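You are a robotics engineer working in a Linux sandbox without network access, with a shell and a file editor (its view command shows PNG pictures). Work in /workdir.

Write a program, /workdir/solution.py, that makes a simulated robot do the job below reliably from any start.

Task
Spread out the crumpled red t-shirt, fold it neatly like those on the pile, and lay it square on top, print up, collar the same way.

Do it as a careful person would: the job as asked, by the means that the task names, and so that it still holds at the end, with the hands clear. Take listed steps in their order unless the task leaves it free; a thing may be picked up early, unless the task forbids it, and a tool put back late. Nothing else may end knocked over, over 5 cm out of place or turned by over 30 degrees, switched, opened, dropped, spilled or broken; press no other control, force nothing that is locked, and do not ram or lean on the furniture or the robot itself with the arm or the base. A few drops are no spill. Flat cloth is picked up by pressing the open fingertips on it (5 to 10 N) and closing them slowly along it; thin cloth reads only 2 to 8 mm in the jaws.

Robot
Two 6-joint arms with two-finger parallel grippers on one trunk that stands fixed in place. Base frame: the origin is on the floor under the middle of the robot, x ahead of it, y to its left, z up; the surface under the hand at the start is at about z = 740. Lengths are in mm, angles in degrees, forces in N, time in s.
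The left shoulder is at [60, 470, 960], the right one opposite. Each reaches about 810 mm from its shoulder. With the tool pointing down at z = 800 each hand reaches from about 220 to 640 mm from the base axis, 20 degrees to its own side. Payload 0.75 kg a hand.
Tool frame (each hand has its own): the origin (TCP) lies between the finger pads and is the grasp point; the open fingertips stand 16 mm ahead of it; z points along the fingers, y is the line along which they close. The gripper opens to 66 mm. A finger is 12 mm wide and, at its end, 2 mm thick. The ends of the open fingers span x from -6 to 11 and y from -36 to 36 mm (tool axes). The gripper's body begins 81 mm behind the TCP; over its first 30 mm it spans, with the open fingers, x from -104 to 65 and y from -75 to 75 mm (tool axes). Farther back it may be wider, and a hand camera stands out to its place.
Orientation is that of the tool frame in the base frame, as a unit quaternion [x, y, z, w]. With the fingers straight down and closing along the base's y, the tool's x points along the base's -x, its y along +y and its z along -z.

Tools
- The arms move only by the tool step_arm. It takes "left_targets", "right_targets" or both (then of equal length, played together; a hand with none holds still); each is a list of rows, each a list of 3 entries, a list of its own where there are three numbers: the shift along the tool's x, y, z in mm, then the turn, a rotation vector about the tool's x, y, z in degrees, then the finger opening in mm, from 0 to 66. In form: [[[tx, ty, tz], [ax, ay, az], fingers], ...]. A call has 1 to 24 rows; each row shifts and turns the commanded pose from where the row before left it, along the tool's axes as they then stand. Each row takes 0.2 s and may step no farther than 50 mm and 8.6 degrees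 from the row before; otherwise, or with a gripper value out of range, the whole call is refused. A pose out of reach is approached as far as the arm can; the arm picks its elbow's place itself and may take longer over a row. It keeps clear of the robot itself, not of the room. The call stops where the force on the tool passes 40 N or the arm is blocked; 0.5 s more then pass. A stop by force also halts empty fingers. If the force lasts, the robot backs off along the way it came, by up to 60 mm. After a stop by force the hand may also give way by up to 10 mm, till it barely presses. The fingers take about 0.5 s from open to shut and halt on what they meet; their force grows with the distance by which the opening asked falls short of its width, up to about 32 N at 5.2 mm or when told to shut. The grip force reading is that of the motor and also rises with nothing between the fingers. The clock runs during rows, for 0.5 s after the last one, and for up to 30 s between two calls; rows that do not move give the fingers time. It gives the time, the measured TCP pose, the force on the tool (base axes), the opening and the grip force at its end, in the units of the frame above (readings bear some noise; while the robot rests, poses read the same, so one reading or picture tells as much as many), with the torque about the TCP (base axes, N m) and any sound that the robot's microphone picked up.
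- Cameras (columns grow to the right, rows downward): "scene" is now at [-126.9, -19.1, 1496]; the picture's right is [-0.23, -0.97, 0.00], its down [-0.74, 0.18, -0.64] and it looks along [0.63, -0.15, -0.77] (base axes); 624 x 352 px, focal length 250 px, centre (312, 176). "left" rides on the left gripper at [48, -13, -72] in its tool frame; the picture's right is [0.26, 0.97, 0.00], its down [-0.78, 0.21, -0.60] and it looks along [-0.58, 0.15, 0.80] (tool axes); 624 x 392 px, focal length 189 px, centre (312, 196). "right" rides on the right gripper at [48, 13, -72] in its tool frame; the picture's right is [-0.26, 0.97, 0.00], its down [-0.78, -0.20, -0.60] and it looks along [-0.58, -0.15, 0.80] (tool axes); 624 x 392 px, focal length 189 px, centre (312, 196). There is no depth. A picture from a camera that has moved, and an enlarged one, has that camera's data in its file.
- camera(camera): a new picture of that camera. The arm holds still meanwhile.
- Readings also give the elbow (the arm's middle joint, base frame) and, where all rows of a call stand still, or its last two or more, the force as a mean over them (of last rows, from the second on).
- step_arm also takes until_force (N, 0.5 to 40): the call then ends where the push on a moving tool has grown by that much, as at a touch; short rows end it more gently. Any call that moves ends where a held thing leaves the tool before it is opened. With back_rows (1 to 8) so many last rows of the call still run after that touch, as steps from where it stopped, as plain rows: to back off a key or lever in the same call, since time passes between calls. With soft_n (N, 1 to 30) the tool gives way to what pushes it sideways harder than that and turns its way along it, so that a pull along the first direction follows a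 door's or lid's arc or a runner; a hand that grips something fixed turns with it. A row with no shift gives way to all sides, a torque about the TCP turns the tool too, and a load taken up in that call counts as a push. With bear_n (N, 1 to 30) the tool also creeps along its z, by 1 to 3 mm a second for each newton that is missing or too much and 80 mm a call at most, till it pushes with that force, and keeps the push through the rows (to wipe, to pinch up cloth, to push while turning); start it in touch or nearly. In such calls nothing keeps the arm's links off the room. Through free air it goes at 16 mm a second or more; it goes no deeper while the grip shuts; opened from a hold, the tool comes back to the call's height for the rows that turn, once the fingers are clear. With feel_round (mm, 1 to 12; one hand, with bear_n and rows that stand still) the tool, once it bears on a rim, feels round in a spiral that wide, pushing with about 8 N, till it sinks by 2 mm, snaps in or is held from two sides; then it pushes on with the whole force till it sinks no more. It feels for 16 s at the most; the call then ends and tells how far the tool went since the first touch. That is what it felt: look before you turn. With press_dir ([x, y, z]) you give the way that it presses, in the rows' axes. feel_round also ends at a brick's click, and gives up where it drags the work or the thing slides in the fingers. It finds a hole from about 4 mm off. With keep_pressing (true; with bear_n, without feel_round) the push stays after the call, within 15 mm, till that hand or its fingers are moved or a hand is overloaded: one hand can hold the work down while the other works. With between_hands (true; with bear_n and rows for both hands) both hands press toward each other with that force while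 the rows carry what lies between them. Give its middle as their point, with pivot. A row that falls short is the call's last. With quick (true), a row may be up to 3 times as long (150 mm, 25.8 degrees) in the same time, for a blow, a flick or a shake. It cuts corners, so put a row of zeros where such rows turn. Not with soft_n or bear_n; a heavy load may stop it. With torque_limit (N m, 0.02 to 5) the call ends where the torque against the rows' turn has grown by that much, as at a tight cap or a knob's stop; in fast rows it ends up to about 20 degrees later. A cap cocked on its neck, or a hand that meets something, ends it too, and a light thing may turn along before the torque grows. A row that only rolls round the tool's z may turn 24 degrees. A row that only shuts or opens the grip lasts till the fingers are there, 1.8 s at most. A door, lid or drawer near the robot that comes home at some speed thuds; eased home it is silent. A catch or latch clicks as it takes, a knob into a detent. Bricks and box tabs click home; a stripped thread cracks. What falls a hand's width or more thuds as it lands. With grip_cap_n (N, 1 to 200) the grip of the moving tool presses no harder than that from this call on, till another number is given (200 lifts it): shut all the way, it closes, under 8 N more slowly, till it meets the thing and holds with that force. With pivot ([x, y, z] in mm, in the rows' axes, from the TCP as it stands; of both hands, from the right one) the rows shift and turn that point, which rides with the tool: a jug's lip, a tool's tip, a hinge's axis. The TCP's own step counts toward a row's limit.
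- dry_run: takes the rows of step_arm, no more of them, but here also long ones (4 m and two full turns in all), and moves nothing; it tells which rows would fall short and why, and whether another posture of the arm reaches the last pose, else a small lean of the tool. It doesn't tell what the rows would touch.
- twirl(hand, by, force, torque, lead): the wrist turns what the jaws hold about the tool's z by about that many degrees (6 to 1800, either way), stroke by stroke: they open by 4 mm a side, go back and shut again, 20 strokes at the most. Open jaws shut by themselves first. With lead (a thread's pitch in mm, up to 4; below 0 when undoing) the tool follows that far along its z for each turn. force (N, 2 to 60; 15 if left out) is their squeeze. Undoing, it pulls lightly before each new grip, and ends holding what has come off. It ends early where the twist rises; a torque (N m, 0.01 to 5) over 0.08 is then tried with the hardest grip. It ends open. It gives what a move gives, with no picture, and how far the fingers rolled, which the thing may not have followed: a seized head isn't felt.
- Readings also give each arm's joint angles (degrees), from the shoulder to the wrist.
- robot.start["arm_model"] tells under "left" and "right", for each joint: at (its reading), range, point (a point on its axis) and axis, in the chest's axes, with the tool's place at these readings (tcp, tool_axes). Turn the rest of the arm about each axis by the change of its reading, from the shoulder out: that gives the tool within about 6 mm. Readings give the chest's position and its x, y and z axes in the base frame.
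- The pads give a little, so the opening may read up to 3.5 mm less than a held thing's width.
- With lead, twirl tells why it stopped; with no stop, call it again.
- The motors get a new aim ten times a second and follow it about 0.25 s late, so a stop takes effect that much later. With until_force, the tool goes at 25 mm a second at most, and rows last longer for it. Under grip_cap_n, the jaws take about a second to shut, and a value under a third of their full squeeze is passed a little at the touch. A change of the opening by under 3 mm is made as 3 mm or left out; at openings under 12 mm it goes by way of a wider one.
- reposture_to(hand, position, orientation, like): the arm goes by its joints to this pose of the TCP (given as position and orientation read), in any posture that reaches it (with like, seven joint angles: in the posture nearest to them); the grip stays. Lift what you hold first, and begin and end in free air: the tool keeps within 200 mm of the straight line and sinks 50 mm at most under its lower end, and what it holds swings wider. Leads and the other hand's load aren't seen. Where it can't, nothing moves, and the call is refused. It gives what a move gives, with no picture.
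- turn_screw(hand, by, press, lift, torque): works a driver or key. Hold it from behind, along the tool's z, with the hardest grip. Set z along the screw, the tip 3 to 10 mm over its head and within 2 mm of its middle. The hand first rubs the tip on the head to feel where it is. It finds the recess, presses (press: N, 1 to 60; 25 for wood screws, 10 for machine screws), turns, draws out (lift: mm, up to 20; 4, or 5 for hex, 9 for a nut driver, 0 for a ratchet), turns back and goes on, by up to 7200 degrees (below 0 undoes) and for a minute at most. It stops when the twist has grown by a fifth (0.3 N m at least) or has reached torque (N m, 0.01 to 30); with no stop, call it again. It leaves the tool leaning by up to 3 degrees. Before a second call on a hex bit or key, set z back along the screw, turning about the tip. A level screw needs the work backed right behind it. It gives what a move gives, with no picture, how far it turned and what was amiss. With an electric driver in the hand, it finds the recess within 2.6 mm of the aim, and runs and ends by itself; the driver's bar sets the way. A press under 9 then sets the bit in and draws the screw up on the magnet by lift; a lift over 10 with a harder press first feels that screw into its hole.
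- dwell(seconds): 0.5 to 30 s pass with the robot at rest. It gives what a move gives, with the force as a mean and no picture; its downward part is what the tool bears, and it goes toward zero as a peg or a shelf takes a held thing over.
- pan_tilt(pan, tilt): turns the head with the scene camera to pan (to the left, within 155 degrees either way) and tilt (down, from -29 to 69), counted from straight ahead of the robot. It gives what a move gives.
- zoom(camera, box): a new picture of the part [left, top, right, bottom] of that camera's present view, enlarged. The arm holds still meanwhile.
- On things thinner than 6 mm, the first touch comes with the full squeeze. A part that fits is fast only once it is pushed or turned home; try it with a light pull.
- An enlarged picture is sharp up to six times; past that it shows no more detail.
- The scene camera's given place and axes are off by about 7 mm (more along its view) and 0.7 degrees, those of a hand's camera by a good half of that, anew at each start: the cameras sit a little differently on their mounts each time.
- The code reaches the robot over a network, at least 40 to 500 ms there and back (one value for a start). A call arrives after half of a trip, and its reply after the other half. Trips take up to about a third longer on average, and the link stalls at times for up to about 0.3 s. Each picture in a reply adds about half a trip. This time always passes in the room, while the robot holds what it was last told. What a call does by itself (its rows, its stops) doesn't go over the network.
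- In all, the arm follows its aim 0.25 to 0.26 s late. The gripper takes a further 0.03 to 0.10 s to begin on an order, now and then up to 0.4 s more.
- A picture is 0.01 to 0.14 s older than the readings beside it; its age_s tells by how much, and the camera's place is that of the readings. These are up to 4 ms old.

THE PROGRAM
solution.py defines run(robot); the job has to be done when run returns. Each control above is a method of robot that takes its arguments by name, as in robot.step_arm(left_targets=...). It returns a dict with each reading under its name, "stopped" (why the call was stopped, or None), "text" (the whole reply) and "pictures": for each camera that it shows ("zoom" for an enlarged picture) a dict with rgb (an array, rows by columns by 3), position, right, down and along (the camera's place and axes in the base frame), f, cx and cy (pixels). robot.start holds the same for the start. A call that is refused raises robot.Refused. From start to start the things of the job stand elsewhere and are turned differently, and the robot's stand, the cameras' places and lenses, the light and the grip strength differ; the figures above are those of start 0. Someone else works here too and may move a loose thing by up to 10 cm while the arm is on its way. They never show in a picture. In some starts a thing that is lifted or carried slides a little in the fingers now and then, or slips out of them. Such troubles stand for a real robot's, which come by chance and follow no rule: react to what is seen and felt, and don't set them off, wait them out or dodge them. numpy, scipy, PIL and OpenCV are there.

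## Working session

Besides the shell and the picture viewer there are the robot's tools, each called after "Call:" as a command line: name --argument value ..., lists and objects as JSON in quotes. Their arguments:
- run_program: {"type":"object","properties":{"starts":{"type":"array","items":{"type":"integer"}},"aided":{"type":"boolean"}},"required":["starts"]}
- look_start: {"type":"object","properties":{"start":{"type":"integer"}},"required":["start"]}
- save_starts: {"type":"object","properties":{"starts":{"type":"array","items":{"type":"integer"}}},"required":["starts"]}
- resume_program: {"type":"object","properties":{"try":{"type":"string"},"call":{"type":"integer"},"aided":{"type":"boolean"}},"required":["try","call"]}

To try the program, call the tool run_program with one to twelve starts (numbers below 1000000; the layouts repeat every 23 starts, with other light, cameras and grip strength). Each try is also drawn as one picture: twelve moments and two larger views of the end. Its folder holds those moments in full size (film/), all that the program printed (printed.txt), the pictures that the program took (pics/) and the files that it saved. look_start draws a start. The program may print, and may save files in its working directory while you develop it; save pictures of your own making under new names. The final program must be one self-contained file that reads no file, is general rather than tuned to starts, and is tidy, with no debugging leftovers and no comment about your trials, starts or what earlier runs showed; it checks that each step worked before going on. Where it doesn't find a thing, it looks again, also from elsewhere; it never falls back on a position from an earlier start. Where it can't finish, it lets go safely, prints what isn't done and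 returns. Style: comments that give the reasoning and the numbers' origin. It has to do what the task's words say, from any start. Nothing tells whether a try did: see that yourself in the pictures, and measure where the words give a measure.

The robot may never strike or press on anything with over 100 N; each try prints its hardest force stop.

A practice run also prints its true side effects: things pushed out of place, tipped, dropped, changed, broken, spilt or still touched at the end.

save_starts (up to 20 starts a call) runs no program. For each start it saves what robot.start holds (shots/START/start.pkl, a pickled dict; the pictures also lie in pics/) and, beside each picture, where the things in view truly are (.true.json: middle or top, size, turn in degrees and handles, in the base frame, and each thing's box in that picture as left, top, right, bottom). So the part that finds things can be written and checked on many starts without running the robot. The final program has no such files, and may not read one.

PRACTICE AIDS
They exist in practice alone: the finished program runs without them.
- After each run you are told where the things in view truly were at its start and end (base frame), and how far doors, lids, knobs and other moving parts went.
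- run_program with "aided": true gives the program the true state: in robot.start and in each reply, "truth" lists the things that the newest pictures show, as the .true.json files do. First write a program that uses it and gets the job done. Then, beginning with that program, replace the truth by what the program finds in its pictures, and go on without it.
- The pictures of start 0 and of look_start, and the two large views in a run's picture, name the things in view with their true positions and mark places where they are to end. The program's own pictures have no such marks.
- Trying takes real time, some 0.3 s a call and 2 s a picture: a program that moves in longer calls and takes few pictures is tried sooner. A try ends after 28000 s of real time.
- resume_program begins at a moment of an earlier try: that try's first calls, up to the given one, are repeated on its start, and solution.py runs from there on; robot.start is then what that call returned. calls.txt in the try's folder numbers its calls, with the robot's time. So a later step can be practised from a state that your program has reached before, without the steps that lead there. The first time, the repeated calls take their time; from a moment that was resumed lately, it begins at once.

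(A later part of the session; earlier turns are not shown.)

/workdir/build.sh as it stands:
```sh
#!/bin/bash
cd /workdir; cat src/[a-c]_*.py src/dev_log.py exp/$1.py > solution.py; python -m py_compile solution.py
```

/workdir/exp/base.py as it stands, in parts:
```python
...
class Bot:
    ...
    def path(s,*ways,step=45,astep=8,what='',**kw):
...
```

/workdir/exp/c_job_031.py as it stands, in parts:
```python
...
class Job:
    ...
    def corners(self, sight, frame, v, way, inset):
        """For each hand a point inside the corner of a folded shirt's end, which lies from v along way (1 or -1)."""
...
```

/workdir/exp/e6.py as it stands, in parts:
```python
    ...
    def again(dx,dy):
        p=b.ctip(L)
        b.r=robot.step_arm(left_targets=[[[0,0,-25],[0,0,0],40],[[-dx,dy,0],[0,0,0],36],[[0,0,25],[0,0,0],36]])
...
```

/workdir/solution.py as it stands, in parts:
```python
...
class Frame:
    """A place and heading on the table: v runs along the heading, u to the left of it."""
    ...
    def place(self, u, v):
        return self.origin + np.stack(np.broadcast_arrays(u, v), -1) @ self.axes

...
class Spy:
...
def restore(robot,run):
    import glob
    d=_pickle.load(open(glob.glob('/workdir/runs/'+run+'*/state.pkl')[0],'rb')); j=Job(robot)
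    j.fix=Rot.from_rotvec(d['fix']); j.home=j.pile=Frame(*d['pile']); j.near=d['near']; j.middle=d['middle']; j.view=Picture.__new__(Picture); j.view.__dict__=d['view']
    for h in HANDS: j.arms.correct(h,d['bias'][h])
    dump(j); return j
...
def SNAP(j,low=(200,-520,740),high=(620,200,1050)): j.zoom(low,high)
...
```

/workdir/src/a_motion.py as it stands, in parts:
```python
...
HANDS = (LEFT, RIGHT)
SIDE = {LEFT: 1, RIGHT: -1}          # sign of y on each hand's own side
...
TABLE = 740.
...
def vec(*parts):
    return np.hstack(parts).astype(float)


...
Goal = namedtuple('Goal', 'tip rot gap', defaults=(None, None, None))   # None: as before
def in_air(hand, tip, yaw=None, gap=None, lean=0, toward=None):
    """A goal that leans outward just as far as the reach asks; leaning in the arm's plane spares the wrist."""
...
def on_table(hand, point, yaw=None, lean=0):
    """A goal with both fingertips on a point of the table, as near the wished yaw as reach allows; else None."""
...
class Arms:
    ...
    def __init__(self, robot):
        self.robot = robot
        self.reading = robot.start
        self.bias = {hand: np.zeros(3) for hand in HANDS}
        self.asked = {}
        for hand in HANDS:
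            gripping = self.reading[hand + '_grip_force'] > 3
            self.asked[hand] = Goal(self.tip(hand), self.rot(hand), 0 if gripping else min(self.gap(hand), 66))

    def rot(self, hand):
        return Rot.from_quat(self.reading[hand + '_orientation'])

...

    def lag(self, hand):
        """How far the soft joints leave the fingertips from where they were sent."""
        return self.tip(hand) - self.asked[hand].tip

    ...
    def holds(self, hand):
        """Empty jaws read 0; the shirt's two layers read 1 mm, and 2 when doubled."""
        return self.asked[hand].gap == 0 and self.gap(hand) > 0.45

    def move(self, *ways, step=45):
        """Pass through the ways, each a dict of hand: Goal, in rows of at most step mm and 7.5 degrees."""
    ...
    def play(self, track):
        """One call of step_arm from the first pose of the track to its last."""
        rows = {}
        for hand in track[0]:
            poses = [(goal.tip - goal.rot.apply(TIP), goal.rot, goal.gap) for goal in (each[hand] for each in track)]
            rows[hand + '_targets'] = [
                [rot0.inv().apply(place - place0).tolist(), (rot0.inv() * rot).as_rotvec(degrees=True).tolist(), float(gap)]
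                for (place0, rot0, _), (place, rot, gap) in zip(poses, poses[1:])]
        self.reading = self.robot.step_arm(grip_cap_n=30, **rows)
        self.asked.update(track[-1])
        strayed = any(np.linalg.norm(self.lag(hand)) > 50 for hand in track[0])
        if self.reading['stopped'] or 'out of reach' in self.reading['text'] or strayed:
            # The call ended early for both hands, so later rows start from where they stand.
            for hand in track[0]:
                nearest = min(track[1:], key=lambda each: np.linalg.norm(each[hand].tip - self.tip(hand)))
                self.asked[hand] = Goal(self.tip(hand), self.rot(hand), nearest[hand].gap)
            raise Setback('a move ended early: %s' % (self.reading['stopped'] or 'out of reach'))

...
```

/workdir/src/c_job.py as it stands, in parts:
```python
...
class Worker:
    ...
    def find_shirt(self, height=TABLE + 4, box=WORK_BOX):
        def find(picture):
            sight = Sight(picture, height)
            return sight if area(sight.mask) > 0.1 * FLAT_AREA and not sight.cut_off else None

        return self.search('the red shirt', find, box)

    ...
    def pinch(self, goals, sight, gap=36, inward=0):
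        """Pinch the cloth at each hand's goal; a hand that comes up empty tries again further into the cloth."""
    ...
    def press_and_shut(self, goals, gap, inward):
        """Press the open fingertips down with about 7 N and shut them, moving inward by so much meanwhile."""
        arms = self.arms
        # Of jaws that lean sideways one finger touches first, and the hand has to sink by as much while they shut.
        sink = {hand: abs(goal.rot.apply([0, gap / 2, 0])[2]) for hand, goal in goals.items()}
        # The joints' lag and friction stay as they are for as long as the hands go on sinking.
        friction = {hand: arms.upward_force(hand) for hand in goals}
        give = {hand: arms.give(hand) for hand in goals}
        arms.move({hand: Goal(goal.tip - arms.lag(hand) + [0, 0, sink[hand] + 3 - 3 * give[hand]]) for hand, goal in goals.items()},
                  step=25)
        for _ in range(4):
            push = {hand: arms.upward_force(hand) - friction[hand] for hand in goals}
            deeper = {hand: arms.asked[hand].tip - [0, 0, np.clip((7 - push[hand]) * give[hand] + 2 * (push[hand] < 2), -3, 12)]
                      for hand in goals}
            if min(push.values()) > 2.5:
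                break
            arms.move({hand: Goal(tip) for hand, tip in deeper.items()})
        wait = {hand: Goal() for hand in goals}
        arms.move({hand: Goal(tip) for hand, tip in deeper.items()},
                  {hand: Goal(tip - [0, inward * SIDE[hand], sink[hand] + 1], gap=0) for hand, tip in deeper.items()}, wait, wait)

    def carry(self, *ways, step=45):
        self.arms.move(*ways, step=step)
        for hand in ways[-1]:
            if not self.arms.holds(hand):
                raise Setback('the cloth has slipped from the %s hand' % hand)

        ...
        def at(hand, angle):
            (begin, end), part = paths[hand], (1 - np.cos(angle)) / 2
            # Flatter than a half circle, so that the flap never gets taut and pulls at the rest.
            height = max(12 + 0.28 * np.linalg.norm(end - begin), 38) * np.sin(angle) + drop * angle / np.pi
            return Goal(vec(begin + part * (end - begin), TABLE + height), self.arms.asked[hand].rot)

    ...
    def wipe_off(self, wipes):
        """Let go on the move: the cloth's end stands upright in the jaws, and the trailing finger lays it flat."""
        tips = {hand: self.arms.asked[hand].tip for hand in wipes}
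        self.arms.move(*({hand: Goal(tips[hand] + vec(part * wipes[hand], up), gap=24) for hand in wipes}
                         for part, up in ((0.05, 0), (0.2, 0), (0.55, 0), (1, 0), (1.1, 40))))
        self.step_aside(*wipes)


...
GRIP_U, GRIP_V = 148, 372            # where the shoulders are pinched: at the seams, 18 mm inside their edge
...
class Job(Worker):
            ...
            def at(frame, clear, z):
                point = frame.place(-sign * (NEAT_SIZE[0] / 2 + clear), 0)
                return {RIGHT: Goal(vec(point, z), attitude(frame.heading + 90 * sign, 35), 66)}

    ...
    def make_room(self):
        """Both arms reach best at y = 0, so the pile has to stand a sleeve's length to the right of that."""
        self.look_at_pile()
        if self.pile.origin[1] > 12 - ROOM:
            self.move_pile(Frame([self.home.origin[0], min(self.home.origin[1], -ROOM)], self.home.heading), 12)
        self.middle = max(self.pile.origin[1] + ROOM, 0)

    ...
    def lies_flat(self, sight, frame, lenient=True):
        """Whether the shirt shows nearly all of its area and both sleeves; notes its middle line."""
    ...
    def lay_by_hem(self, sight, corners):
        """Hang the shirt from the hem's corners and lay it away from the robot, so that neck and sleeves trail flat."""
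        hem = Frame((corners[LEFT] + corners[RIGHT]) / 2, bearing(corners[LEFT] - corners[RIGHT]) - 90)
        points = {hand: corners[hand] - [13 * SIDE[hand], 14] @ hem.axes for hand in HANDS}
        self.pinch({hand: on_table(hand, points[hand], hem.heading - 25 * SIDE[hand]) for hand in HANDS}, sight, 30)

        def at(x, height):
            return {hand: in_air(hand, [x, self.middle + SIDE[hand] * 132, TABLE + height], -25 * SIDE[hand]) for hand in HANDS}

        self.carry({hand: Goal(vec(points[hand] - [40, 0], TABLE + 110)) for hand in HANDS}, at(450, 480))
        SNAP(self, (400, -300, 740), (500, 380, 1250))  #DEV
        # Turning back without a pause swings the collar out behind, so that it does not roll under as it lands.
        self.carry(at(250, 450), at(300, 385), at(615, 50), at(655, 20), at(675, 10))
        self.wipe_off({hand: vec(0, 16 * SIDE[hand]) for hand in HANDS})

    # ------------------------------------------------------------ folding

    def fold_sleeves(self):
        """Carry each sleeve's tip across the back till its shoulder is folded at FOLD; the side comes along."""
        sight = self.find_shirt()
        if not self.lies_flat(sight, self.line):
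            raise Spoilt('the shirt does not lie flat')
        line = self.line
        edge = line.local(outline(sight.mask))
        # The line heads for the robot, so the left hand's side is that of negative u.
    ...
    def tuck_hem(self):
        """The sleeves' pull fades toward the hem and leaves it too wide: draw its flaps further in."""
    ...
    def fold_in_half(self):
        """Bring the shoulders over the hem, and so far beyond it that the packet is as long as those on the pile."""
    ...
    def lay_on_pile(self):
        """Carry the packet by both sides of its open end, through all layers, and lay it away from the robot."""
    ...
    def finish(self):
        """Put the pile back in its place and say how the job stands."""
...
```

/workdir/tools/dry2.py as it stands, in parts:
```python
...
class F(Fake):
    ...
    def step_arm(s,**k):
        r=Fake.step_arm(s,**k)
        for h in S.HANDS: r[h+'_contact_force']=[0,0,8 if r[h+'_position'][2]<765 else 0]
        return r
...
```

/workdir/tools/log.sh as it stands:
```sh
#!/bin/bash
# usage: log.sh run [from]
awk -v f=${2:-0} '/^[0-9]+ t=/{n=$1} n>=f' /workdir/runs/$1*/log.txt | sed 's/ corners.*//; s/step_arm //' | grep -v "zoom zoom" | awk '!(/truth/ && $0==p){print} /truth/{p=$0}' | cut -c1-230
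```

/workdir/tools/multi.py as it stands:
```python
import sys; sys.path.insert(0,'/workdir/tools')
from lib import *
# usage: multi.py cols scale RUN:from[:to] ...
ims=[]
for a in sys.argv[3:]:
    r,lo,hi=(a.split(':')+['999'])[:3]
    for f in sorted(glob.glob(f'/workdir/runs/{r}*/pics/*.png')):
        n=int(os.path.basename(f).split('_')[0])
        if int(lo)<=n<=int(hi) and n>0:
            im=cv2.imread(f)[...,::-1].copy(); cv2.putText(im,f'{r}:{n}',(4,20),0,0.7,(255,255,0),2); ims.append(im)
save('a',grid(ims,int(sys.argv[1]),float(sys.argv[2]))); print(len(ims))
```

```bash
cd /workdir && sed -i 's/for hand, tip in deeper.items()}, wait, wait)/for hand, tip in deeper.items()}, *[wait] * 4)/' src/c_job.py && ./build.sh e33
```

```text
(no output)
```

Call:
resume_program --try "032_start7" --call 60 --aided true

```text
start 7: the program crashed; ended at 117 s after 2 calls; force stops 0; side effects: none; picture: runs/033_start7/film.png
truly, at the start (base frame, mm): small red t-shirt middle [475.0, 78.0, 753.0], its own corners (two of the hem, then the upper outer ends) [[500.0, 216.0, 757.0], [401.0, 60.0, 741.0], [646.0, 132.0, 744.0], [509.0, 43.0, 756.0]], the middle of its top edge [507.0, 54.0, 750.0], 34% lying open; folded green t-shirt middle [470.0, -331.0, 792.0], turned -90.0 degrees; folded cream t-shirt middle [478.0, -325.0, 771.0], turned -89.0 degrees; folded green t-shirt middle [470.0, -333.0, 750.0], turned -91.0 degrees
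truly, at the end (base frame, mm): small red t-shirt middle [440.0, 40.0, 746.0], its own corners (two of the hem, then the upper outer ends) [[623.0, 234.0, 750.0], [668.0, -65.0, 742.0], [363.0, -212.0, 749.0], [385.0, 117.0, 753.0]], the middle of its top edge [346.0, 12.0, 746.0], 81% lying open; folded green t-shirt middle [470.0, -354.0, 792.0], turned -92.0 degrees; folded cream t-shirt middle [476.0, -350.0, 771.0], turned -90.0 degrees; folded green t-shirt middle [470.0, -357.0, 750.0], turned -93.0 degrees
Traceback (most recent call last):
  File "solution.py", line 1135, in run
    s=j.find_shirt(); j.lay_by_hem(s,j.hem_corners(s))
                      ~~~~~~~~~~~~^^^^^^^^^^^^^^^^^^^^
  File "solution.py", line 879, in lay_by_hem
    self.pinch({hand: on_table(hand, points[hand], hem.heading - 25 * SIDE[hand]) for hand in HANDS}, sight, 30)
    ~~~~~~~~~~^^^^^^^^^^^^^^^^^^^^^^^^^^^^^^^^^^^^^^^^^^^^^^^^^^^^^^^^^^^^^^^^^^^^^^^^^^^^^^^^^^^^^^^^^^^^^^^^^^
  File "solution.py", line 583, in pinch
    raise Spoilt('a hand does not reach the place to pinch')
<run_path>.Spoilt: a hand does not reach the place to pinch
```

```bash
cd /workdir && python - <<'E'
p='/workdir/src/c_job.py'; s=open(p).read()
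s=s.replace('''        points = {hand: corners[hand] - [13 * SIDE[hand], 14] @ hem.axes for hand in HANDS}
''','''        for inset in range(14, 60, 4):       # no farther from the hem than reach demands
            points = {hand: corners[hand] - [13 * SIDE[hand], inset] @ hem.axes for hand in HANDS}
            if all(on_table(hand, points[hand]) for hand in HANDS):
                break
''')
s=s.replace("self.carry(at(250, 450), at(300, 385), at(615, 50), at(655, 20), at(675, 10))","end = 689 - inset\n        self.carry(at(250, 464 - inset), at(300, 399 - inset), at(end - 60, 50), at(end - 20, 20), at(end, 10))")
open(p,'w').write(s)
E
./build.sh e33
```

```text
(no output)
```

Call:
resume_program --try "032_start7" --call 60 --aided true

```text
start 7: the program crashed; ended at 164 s after 24 calls; force stops 0; side effects: none; picture: runs/034_start7/film.png
truly, at the start (base frame, mm): small red t-shirt middle [475.0, 78.0, 753.0], its own corners (two of the hem, then the upper outer ends) [[500.0, 216.0, 757.0], [401.0, 60.0, 741.0], [646.0, 132.0, 744.0], [509.0, 43.0, 756.0]], the middle of its top edge [507.0, 54.0, 750.0], 34% lying open; folded green t-shirt middle [470.0, -331.0, 792.0], turned -90.0 degrees; folded cream t-shirt middle [478.0, -325.0, 771.0], turned -89.0 degrees; folded green t-shirt middle [470.0, -333.0, 750.0], turned -91.0 degrees
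truly, at the end (base frame, mm): small red t-shirt middle [458.0, 2.0, 745.0], its own corners (two of the hem, then the upper outer ends) [[686.0, 151.0, 750.0], [678.0, -150.0, 742.0], [387.0, -169.0, 741.0], [388.0, 185.0, 741.0]], the middle of its top edge [264.0, -2.0, 730.0], 91% lying open; folded green t-shirt middle [470.0, -354.0, 792.0], turned -92.0 degrees; folded cream t-shirt middle [476.0, -350.0, 771.0], turned -90.0 degrees; folded green t-shirt middle [470.0, -357.0, 750.0], turned -93.0 degrees
Traceback (most recent call last):
  File "solution.py", line 1141, in run
    j.fold_sleeves(); j.tuck_hem(); j.fold_in_half(); j.lay_on_pile(); j.finish()
    ~~~~~~~~~~~~~~^^
  File "solution.py", line 900, in fold_sleeves
    raise Spoilt('the shirt does not lie flat')
<run_path>.Spoilt: the shirt does not lie flat
```

```bash
cd /workdir; tools/log.sh 034 | grep -v "step_aside\|press_and" | cut -c1-170 | head -40; ls runs/034_start7/pics | grep png | tr '\n' ' '; python tools/multi.py 3 0.7 034:66:200
```

```text
     truth [[623, 234, 750], [668, -65, 742], [363, -212, 749], [385, 117, 753]] neck [346, 12, 746] open 0.81 top 788.0
pile at [ 460. -363.] 0
hem
3 t=120.3 real=4 pinch<lay_by_hem | l [616, 229, 800] F[-4, 2, 3] gap 30.2/0 | r [661, -74, 794] F[-8, -7, 3] gap 30.2/0
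     truth [[624, 233, 743], [669, -63, 742], [363, -212, 749], [385, 117, 753]] neck [346, 12, 746] open 0.81 top 788.0
     truth [[621, 216, 743], [664, -58, 747], [363, -211, 750], [386, 117, 753]] neck [347, 12, 746] open 0.81 top 787.0
7 t=127.6 real=18 carry<lay_by_hem | l [457, 130, 1207] F[0, 0, -6] gap 2.2/3 | r [450, -133, 1221] F[-6, -6, -9] gap 2.2/31
     truth [[466, 130, 1207], [456, -129, 1219], [477, -162, 890], [389, 146, 870]] neck [418, -44, 812] open 0.17 top 1228.0
     truth [[465, 129, 1209], [455, -130, 1221], [436, -170, 887], [358, 140, 881]] neck [400, -41, 815] open 0.2 top 1230.0
9 t=132.9 real=25 carry<lay_by_hem | l [678, 137, 768] F[3, -1, 3] gap 2.2/3 | r [676, -138, 764] F[3, 2, 3] gap 2.2/31
     truth [[689, 135, 769], [684, -136, 761], [400, -175, 741], [348, 212, 751]] neck [272, -18, 741] open 0.91 top 776.0
10 t=135.3 real=11 wipe_off<lay_by_hem | l [670, 158, 777] F[15, -8, -5] gap 24.5/0 | r [670, -160, 775] F[14, 8, -5] gap 24.5/0
     truth [[691, 146, 752], [683, -143, 748], [400, -175, 741], [348, 212, 751]] neck [272, -18, 741] open 0.92 top 776.0
line [701.  -9.] -178.8 u -242.0 191.0 v 454.0
spread [689. -16.] -178 0.4452054794520548 1.0098479541802299 False
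hem
14 t=143.5 real=3 pinch<lay_by_hem | l [695, 143, 798] F[-13, 9, 3] gap 30.2/0 | r [698, -150, 795] F[-12, -7, 2] gap 30.2/0
     truth [[691, 143, 752], [684, -139, 744], [400, -175, 741], [348, 212, 751]] neck [272, -18, 741] open 0.92 top 776.0
     truth [[690, 130, 752], [685, -145, 744], [400, -175, 741], [348, 212, 751]] neck [272, -18, 741] open 0.93 top 776.0
18 t=151.1 real=28 carry<lay_by_hem | l [452, 133, 1218] F[-5, 4, -8] gap 2.5/31 | r [451, -134, 1219] F[-6, -6, -10] gap 1.4/31
     truth [[447, 135, 1225], [451, -132, 1208], [441, -175, 859], [364, 207, 888]] neck [410, 13, 803] open 0.2 top 1228.0
     truth [[447, 135, 1226], [451, -132, 1208], [449, -143, 856], [412, 223, 886]] neck [421, 14, 802] open 0.18 top 1228.0
20 t=156.7 real=33 carry<lay_by_hem | l [684, 136, 767] F[-1, -1, 3] gap 2.5/31 | r [683, -137, 764] F[4, 2, 3] gap 1.4/31
     truth [[679, 138, 773], [678, -144, 747], [386, -169, 741], [387, 185, 741]] neck [264, -2, 729] open 0.89 top 775.0
21 t=159.1 real=13 wipe_off<lay_by_hem | l [678, 158, 775] F[14, -8, -5] gap 24.5/0 | r [679, -160, 772] F[14, 8, -5] gap 23.8/0
     truth [[686, 151, 750], [678, -150, 742], [387, -169, 741], [388, 185, 741]] neck [264, -2, 730] open 0.91 top 775.0
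line [686.  -2.] 179.6 u -207.0 195.0 v 454.0
spread [663. -65.] 172 0.4246575342465753 0.9928715645473649 False
line [686.  -2.] 179.7 u -207.0 195.0 v 454.0
080_zoom.png 081_zoom.png 084_zoom.png 089_zoom.png 094_zoom.png 095_zoom.png 098_zoom.png 103_zoom.png 108_zoom.png 109_zoom.png 10
```

View /workdir/view/a.png

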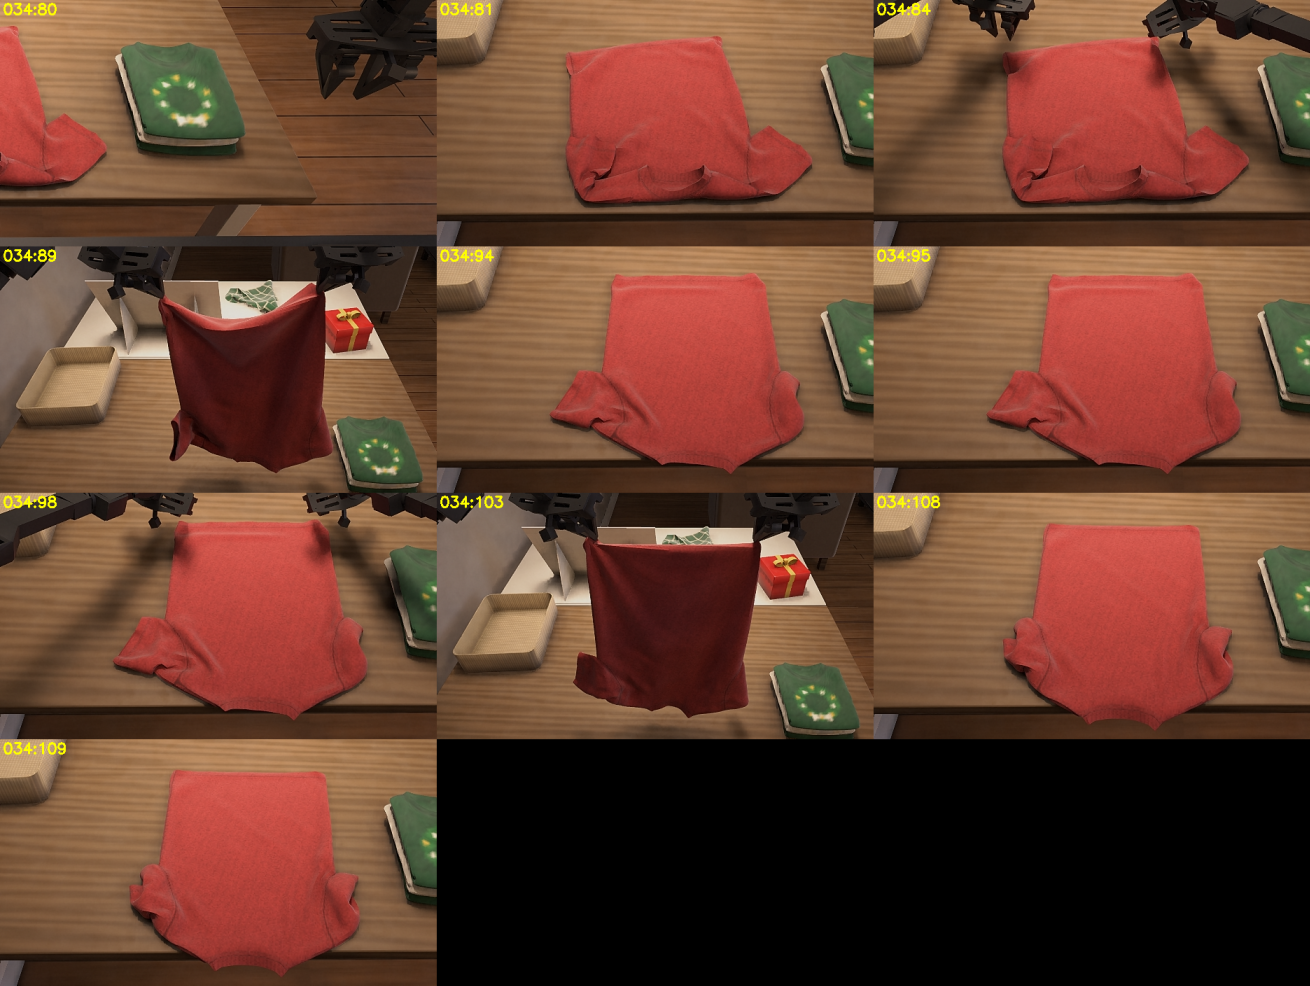

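```bash
cd /workdir && grep "press_and" runs/034_start7/log.txt | cut -c1-170; grep -n "" runs/034_start7/calls.txt | sed -n 70,86p | tr '\n' ';'; python - <<'E'
p='/workdir/src/a_motion.py'; s=open(p).read()
s=s.replace("self.reading = self.robot.step_arm(grip_cap_n=30, **rows)","self.reading = self.robot.step_arm(**rows)")
s=s.replace('''    def lag(self, hand):''','''    def squeeze(self, hand):
        return self.reading[hand + '_grip_force']

    def lag(self, hand):''')
s=s.replace("gripping = self.reading[hand + '_grip_force'] > 3","gripping = self.squeeze(hand) > 2")
open(p,'w').write(s)
p='/workdir/src/c_job.py'; s=open(p).read()
s=s.replace('''for hand, tip in deeper.items()}, *[wait] * 4)
''','''for hand, tip in deeper.items()}, wait, wait)
        # Jaws that halt on the loose pleat squeeze it only weakly; a second bite finds it flattened.
        weak = [hand for hand in goals if arms.holds(hand) and arms.squeeze(hand) < 12]
        if weak:
            arms.move(*({hand: Goal(gap=each) for hand in weak} for each in (13, 0, 0)))
''')
s=s.replace('''    # ------------------------------------------------------------ folding
''','''    def free_sleeves(self, sight):
        """Lift the flat shirt's shoulders till the sleeves hang free, and lay them down again."""
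        line = self.line

        def at(v, height):
            return {hand: in_air(hand, vec(line.place(-SIDE[hand] * 143, v), TABLE + height), line.heading + 90 * SIDE[hand], toward=0)
                    for hand in HANDS}

        self.pinch({hand: on_table(hand, line.place(-SIDE[hand] * 140, GRIP_V + 2), line.heading + 90) for hand in HANDS}, sight, 36)
        self.carry(at(GRIP_V - 30, 60), at(GRIP_V - 190, 200))
        SNAP(self, (400, -300, 740), (500, 380, 1050))  #DEV
        self.carry(at(GRIP_V - 70, 72), at(GRIP_V - 22, 25), at(GRIP_V + 2, 10))
        self.wipe_off({hand: 25 * line.axes[1] for hand in HANDS})

    # ------------------------------------------------------------ folding
''')
open(p,'w').write(s)
E
cat > exp/e35.py <<'E'
def run(robot):
    robot=Spy(robot); j=restore(robot,'032_start7'); j.restarts=2
    robot.step_arm(grip_cap_n=200,left_targets=[[[0,0,0],[0,0,0],40]],right_targets=[[[0,0,0],[0,0,0],40]]); j.make_room()
    for k in range(3):
        s=j.find_shirt()
        if j.lies_flat(s,Frame([689,j.middle],180)): break
        j.free_sleeves(s)
    j.fold_sleeves(); j.tuck_hem(); j.fold_in_half(); j.lay_on_pile(); j.finish()
E
./build.sh e35; python - <<'E'
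import sys; sys.path.insert(0,'/workdir')
import solution as S
for h in S.HANDS:
    g=S.on_table(h,[315,140*S.SIDE[h]],270); a=S.in_air(h,[400,143*S.SIDE[h],800],180+90*S.SIDE[h],toward=0); print(h,(g.rot.inv()*a.rot).magnitude()*57.3)
E
```

```text
5 t=122.2 real=5 step_arm press_and_shut<pinch | l [612, 223, 744] F[2, -1, 6] gap 30.2/0 | r [658, -64, 749] F[-4, -4, 9] gap 30.2/0
6 t=124.2 real=11 step_arm press_and_shut<pinch | l [613, 219, 743] F[-2, 2, 12] gap 2.9/5 | r [657, -61, 748] F[-11, -7, 11] gap 2.2/31
16 t=145.2 real=2 step_arm press_and_shut<pinch | l [693, 134, 746] F[-11, 7, 7] gap 30.2/0 | r [698, -138, 748] F[-5, -5, 7] gap 30.2/0
17 t=147.2 real=10 step_arm press_and_shut<pinch | l [697, 128, 746] F[3, -2, 8] gap 2.5/31 | r [699, -134, 748] F[0, 0, 8] gap 1.4/30
70:70 135.3 s step_arm;71:71 138.9 s step_arm;72:72 139.2 s zoom;73:73 139.8 s zoom;74:74 143.5 s step_arm;75:75 143.7 s zoom;76:76 145.2 s step_arm;77:77 147.2 s step_arm;78:78 151.1 s step_arm;79:79 151.3 s zoom;80:80 156.7 s step_arm;81:81 159.1 s step_arm;82:82 162.7 s step_arm;83:83 162.9 s zoom;84:84 163.5 s zoom;left 2.5446311724408587e-14
right 0.0
```

Call:
resume_program --try "034_start7" --call 82 --aided true

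```text
start 7: the program crashed; ended at 271 s after 69 calls; force stops 0; side effects: holiday tee is still touched; picture: runs/035_start7/film.png
truly, at the start (base frame, mm): small red t-shirt middle [475.0, 78.0, 753.0], its own corners (two of the hem, then the upper outer ends) [[500.0, 216.0, 757.0], [401.0, 60.0, 741.0], [646.0, 132.0, 744.0], [509.0, 43.0, 756.0]], the middle of its top edge [507.0, 54.0, 750.0], 34% lying open; folded green t-shirt middle [470.0, -331.0, 792.0], turned -90.0 degrees; folded cream t-shirt middle [478.0, -325.0, 771.0], turned -89.0 degrees; folded green t-shirt middle [470.0, -333.0, 750.0], turned -91.0 degrees
truly, at the end (base frame, mm): small red t-shirt middle [408.0, 46.0, 748.0], its own corners (two of the hem, then the upper outer ends) [[606.0, 62.0, 752.0], [603.0, -43.0, 760.0], [326.0, 109.0, 761.0], [289.0, 46.0, 749.0]], the middle of its top edge [259.0, 82.0, 690.0], 41% lying open; folded cream t-shirt middle [476.0, -350.0, 771.0], turned -90.0 degrees; folded green t-shirt middle [470.0, -357.0, 750.0], turned -93.0 degrees; folded green t-shirt middle [471.0, -355.0, 792.0], turned -91.0 degrees
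Traceback (most recent call last):
  File "solution.py", line 1164, in run
    j.fold_sleeves(); j.tuck_hem(); j.fold_in_half(); j.lay_on_pile(); j.finish()
                                    ~~~~~~~~~~~~~~^^
  File "solution.py", line 984, in fold_in_half
    self.pinch({hand: on_table(hand, points[hand], line.heading - 110 * SIDE[hand], 22) for hand in HANDS}, sight, 35)
    ~~~~~~~~~~^^^^^^^^^^^^^^^^^^^^^^^^^^^^^^^^^^^^^^^^^^^^^^^^^^^^^^^^^^^^^^^^^^^^^^^^^^^^^^^^^^^^^^^^^^^^^^^^^^^^^^^^
  File "solution.py", line 592, in pinch
    self.press_and_shut(goals, gap, inward)
    ~~~~~~~~~~~~~~~~~~~^^^^^^^^^^^^^^^^^^^^
  File "solution.py", line 607, in press_and_shut
    arms.move({hand: Goal(goal.tip - arms.lag(hand) + [0, 0, sink[hand] + 3 - 3 * give[hand]]) for hand, goal in goals.items()},
    ~~~~~~~~~^^^^^^^^^^^^^^^^^^^^^^^^^^^^^^^^^^^^^^^^^^^^^^^^^^^^^^^^^^^^^^^^^^^^^^^^^^^^^^^^^^^^^^^^^^^^^^^^^^^^^^^^^^^^^^^^^^^
  File "solution.py", line 197, in move
    self.play(track[first:first + 25])
    ~~~~~~~~~^^^^^^^^^^^^^^^^^^^^^^^^^
  File "solution.py", line 215, in play
    raise Setback('a move ended early: %s' % (self.reading['stopped'] or 'out of reach'))
<run_path>.Setback: a move ended early: out of reach
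```

```bash
cd /workdir; tools/log.sh 035 | grep -v "step_aside\|truth\|let_go" | cut -c1-175 | head -75; ls runs/035_start7/pics | grep png | tr '\n' ' '; python tools/multi.py 4 0.6 035:66:300
```

```text
1 t=163.6 real=191 _run_code<_run_module_as_main | l [304, 470, 985] F[8, -1, 2] gap 40.3/0 | r [302, -473, 984] F[8, 1, 2] gap 39.6/0
pile at [ 460. -363.] 0
line [686.  -2.] 179.7 u -207.0 195.0 v 454.0
4 t=168.3 real=4 pinch<free_sleeves | l [314, 143, 789] F[1, -2, 3] gap 36.4/0 | r [314, -144, 790] F[2, 2, 5] gap 35.6/0
6 t=169.9 real=5 press_and_shut<pinch | l [315, 141, 743] F[0, 1, 8] gap 36.4/0 | r [312, -141, 744] F[1, -2, 7] gap 35.6/0
7 t=171.5 real=12 press_and_shut<pinch | l [316, 140, 743] F[0, 1, 12] gap 2.5/31 | r [313, -140, 743] F[-2, -5, 13] gap 4.0/11
8 t=179.1 real=42 press_and_shut<pinch | r [313, -140, 744] F[2, 2, 0] gap 4.7/3
9 t=181.2 real=16 carry<free_sleeves | l [501, 143, 940] F[-13, 10, -3] gap 2.5/31 | r [499, -145, 938] F[-12, -9, -3] gap 4.3/3
11 t=183.8 real=15 carry<free_sleeves | l [313, 152, 743] F[6, -7, -2] gap 2.5/31 | r [312, -150, 744] F[6, 7, -1] gap 4.3/4
12 t=185.5 real=11 wipe_off<free_sleeves | l [285, 152, 777] F[5, -6, -5] gap 24.5/0 | r [283, -152, 778] F[1, 2, -6] gap 23.8/0
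15 t=191.1 real=1 pan_tilt turn_head<search
16 t= real=1 camera turn_head<search
18 t=193.2 real=1 pan_tilt turn_head<search
19 t= real=1 camera turn_head<search
line [667.  -4.] 179.2 u -239.0 245.0 v 446.0
21 t=195.3 real=1 pan_tilt turn_head<search
22 t= real=1 camera turn_head<search
24 t=197.2 real=1 pan_tilt turn_head<search
25 t= real=1 camera turn_head<search
line [667.  -4.] 179.1 u -239.0 243.0 v 446.0
26 t=200.4 real=4 pinch<fold_sleeves | l [355, 223, 788] F[1, -1, 3] gap 40.3/0 | r [355, -225, 790] F[1, 0, 3] gap 39.6/0
28 t=202.0 real=3 press_and_shut<pinch | l [354, 220, 745] F[2, -1, 2] gap 40.3/0 | r [356, -223, 744] F[-2, -2, 8] gap 39.2/0
29 t=203.0 real=7 press_and_shut<pinch | l [355, 219, 743] F[0, 1, 9] gap 40.3/0 | r [357, -223, 744] F[-1, -2, 9] gap 39.2/0
30 t=204.6 real=11 press_and_shut<pinch | l [355, 217, 743] F[-1, -1, 15] gap 2.5/31 | r [357, -223, 744] F[-5, -4, 14] gap 2.5/31
31 t=207.7 real=22 carry<turn_over | l [326, -2, 762] F[-6, 11, 2] gap 2.5/31
fold at 100.00000000000013 more 28.000000000000256
33 t=209.2 real=9 carry<fold_sleeves | l [325, -31, 748] F[-7, 16, 4] gap 2.5/31
34 t=211.0 real=13 wipe_off<fold_sleeves | l [320, -74, 758] F[-2, 4, -4] gap 24.5/0
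36 t=217.9 real=20 carry<turn_over | r [336, 7, 767] F[-7, -12, 2] gap 2.5/31
fold at 120.99999999999986 more 69.99999999999972
38 t=219.8 real=12 carry<fold_sleeves | r [337, 77, 753] F[-5, -12, 6] gap 2.5/31
39 t=222.1 real=17 wipe_off<fold_sleeves | r [333, 124, 767] F[-4, -6, -4] gap 24.8/0
42 t=227.7 real=1 pan_tilt turn_head<search
43 t= real=1 camera turn_head<search
45 t=229.8 real=1 pan_tilt turn_head<search
46 t= real=1 camera turn_head<search
   widths [(20, -103, 118), (75, -102, 110), (130, -86, 102), (185, -83, 93), (240, -81, 85), (295, -77, 83), (350, -81, 100), (405, -74, 85)]
strip [621. -14.] 162.9 length 413.0 top 102.0 all 119.0
hem left 116.84721991176296 47.610378795253006
hem right 118.7163537965957 10.707767210885743
47 t=233.9 real=3 pinch<tuck_hem | l [607, 96, 787] F[-10, 4, 3] gap 30.6/0 | r [553, -101, 788] F[3, 1, 3] gap 29.5/0
49 t=235.6 real=4 press_and_shut<pinch | l [611, 90, 746] F[-13, 8, 9] gap 30.6/0 | r [554, -98, 745] F[-13, -10, 10] gap 29.5/0
50 t=237.2 real=13 press_and_shut<pinch | l [612, 88, 745] F[-4, 2, 8] gap 4.0/12 | r [556, -95, 745] F[-10, -8, 9] gap 3.2/8
51 t=243.9 real=56 press_and_shut<pinch | l [612, 87, 746] F[-5, 1, 9] gap 4.7/4 | r [556, -95, 746] F[10, 6, 0] gap 3.6/5
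52 t=245.9 real=18 carry<turn_over | l [591, 35, 756] F[-4, 6, 4] gap 4.3/4 | r [574, -37, 750] F[4, 1, 3] gap 3.2/4
53 t=253.3 real=61 wipe_off<tuck_hem | l [584, 37, 761] F[16, -9, -8] gap 24.5/0 | r [568, -41, 760] F[1, 0, -3] gap 24.5/0
56 t=258.7 real=2 pan_tilt turn_head<search
57 t= real=1 camera turn_head<search
59 t=260.8 real=1 pan_tilt turn_head<search
60 t= real=1 camera turn_head<search
   widths [(20, -56, 61), (75, -67, 68), (130, -80, 79), (185, -85, 87), (240, -87, 85), (295, -85, 87), (350, -90, 94), (405, -87, 89)]
strip [625. -16.] 164.1 length 417.0 top 94.0 all 94.0
hem left 70.53616738184074 37.26990944328833
hem right 66.49385450575473 73.19724028604797
62 t=262.7 real=1 pan_tilt turn_head<search
63 t= real=1 camera turn_head<search
65 t=264.6 real=1 pan_tilt turn_head<search
66 t= real=1 camera turn_head<search
   widths [(20, -56, 62), (75, -66, 68), (130, -80, 79), (185, -85, 87), (240, -87, 87), (295, -85, 87), (350, -90, 94), (405, -87, 89)]
strip [625. -15.] 164.3 length 417.0 top 94.0 all 94.0
demand the sides are not folded in neatly True
67 t=269.6 real=6 pinch<fold_in_half | l [263, 167, 790] F[1, -1, 3] gap 35.3/0 | r [229, 12, 788] F[2, 1, 3] gap 35.3/0
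69 t=271.1 real=4 press_and_shut<pinch | l [262, 164, 745] F[-4, 6, 15] gap 35.3/0 | r [227, 13, 759] F[0, 0, 3] gap 35.3/0
    !! None ["right hand out of reach, approached as far as the arm can: row 2 (row 2: the arm would meet the robot's body; short by 20.0 mm and 0.0 degrees)"]
110_zoom.png 111_zoom.png 114_zoom.png 120_zoom.png 125_zoom.png 127_scene.png 128_zoom.png 130_scene.png 131_zoom.png 133_scene.png 134_zoom.png 136_scene.png 138_zoom.png 143_zoom.png 149_zoom.png 154_zoom.png 156_scene.png 157_zoom.png 159_scene.png 161_zoom.png 170_zoom.png 172_scene.png 173_zoom.png 175_scene.png 176_zoom.png 178_scene.png 179_zoom.png 181_scene.png 183_zoom.png 29
```

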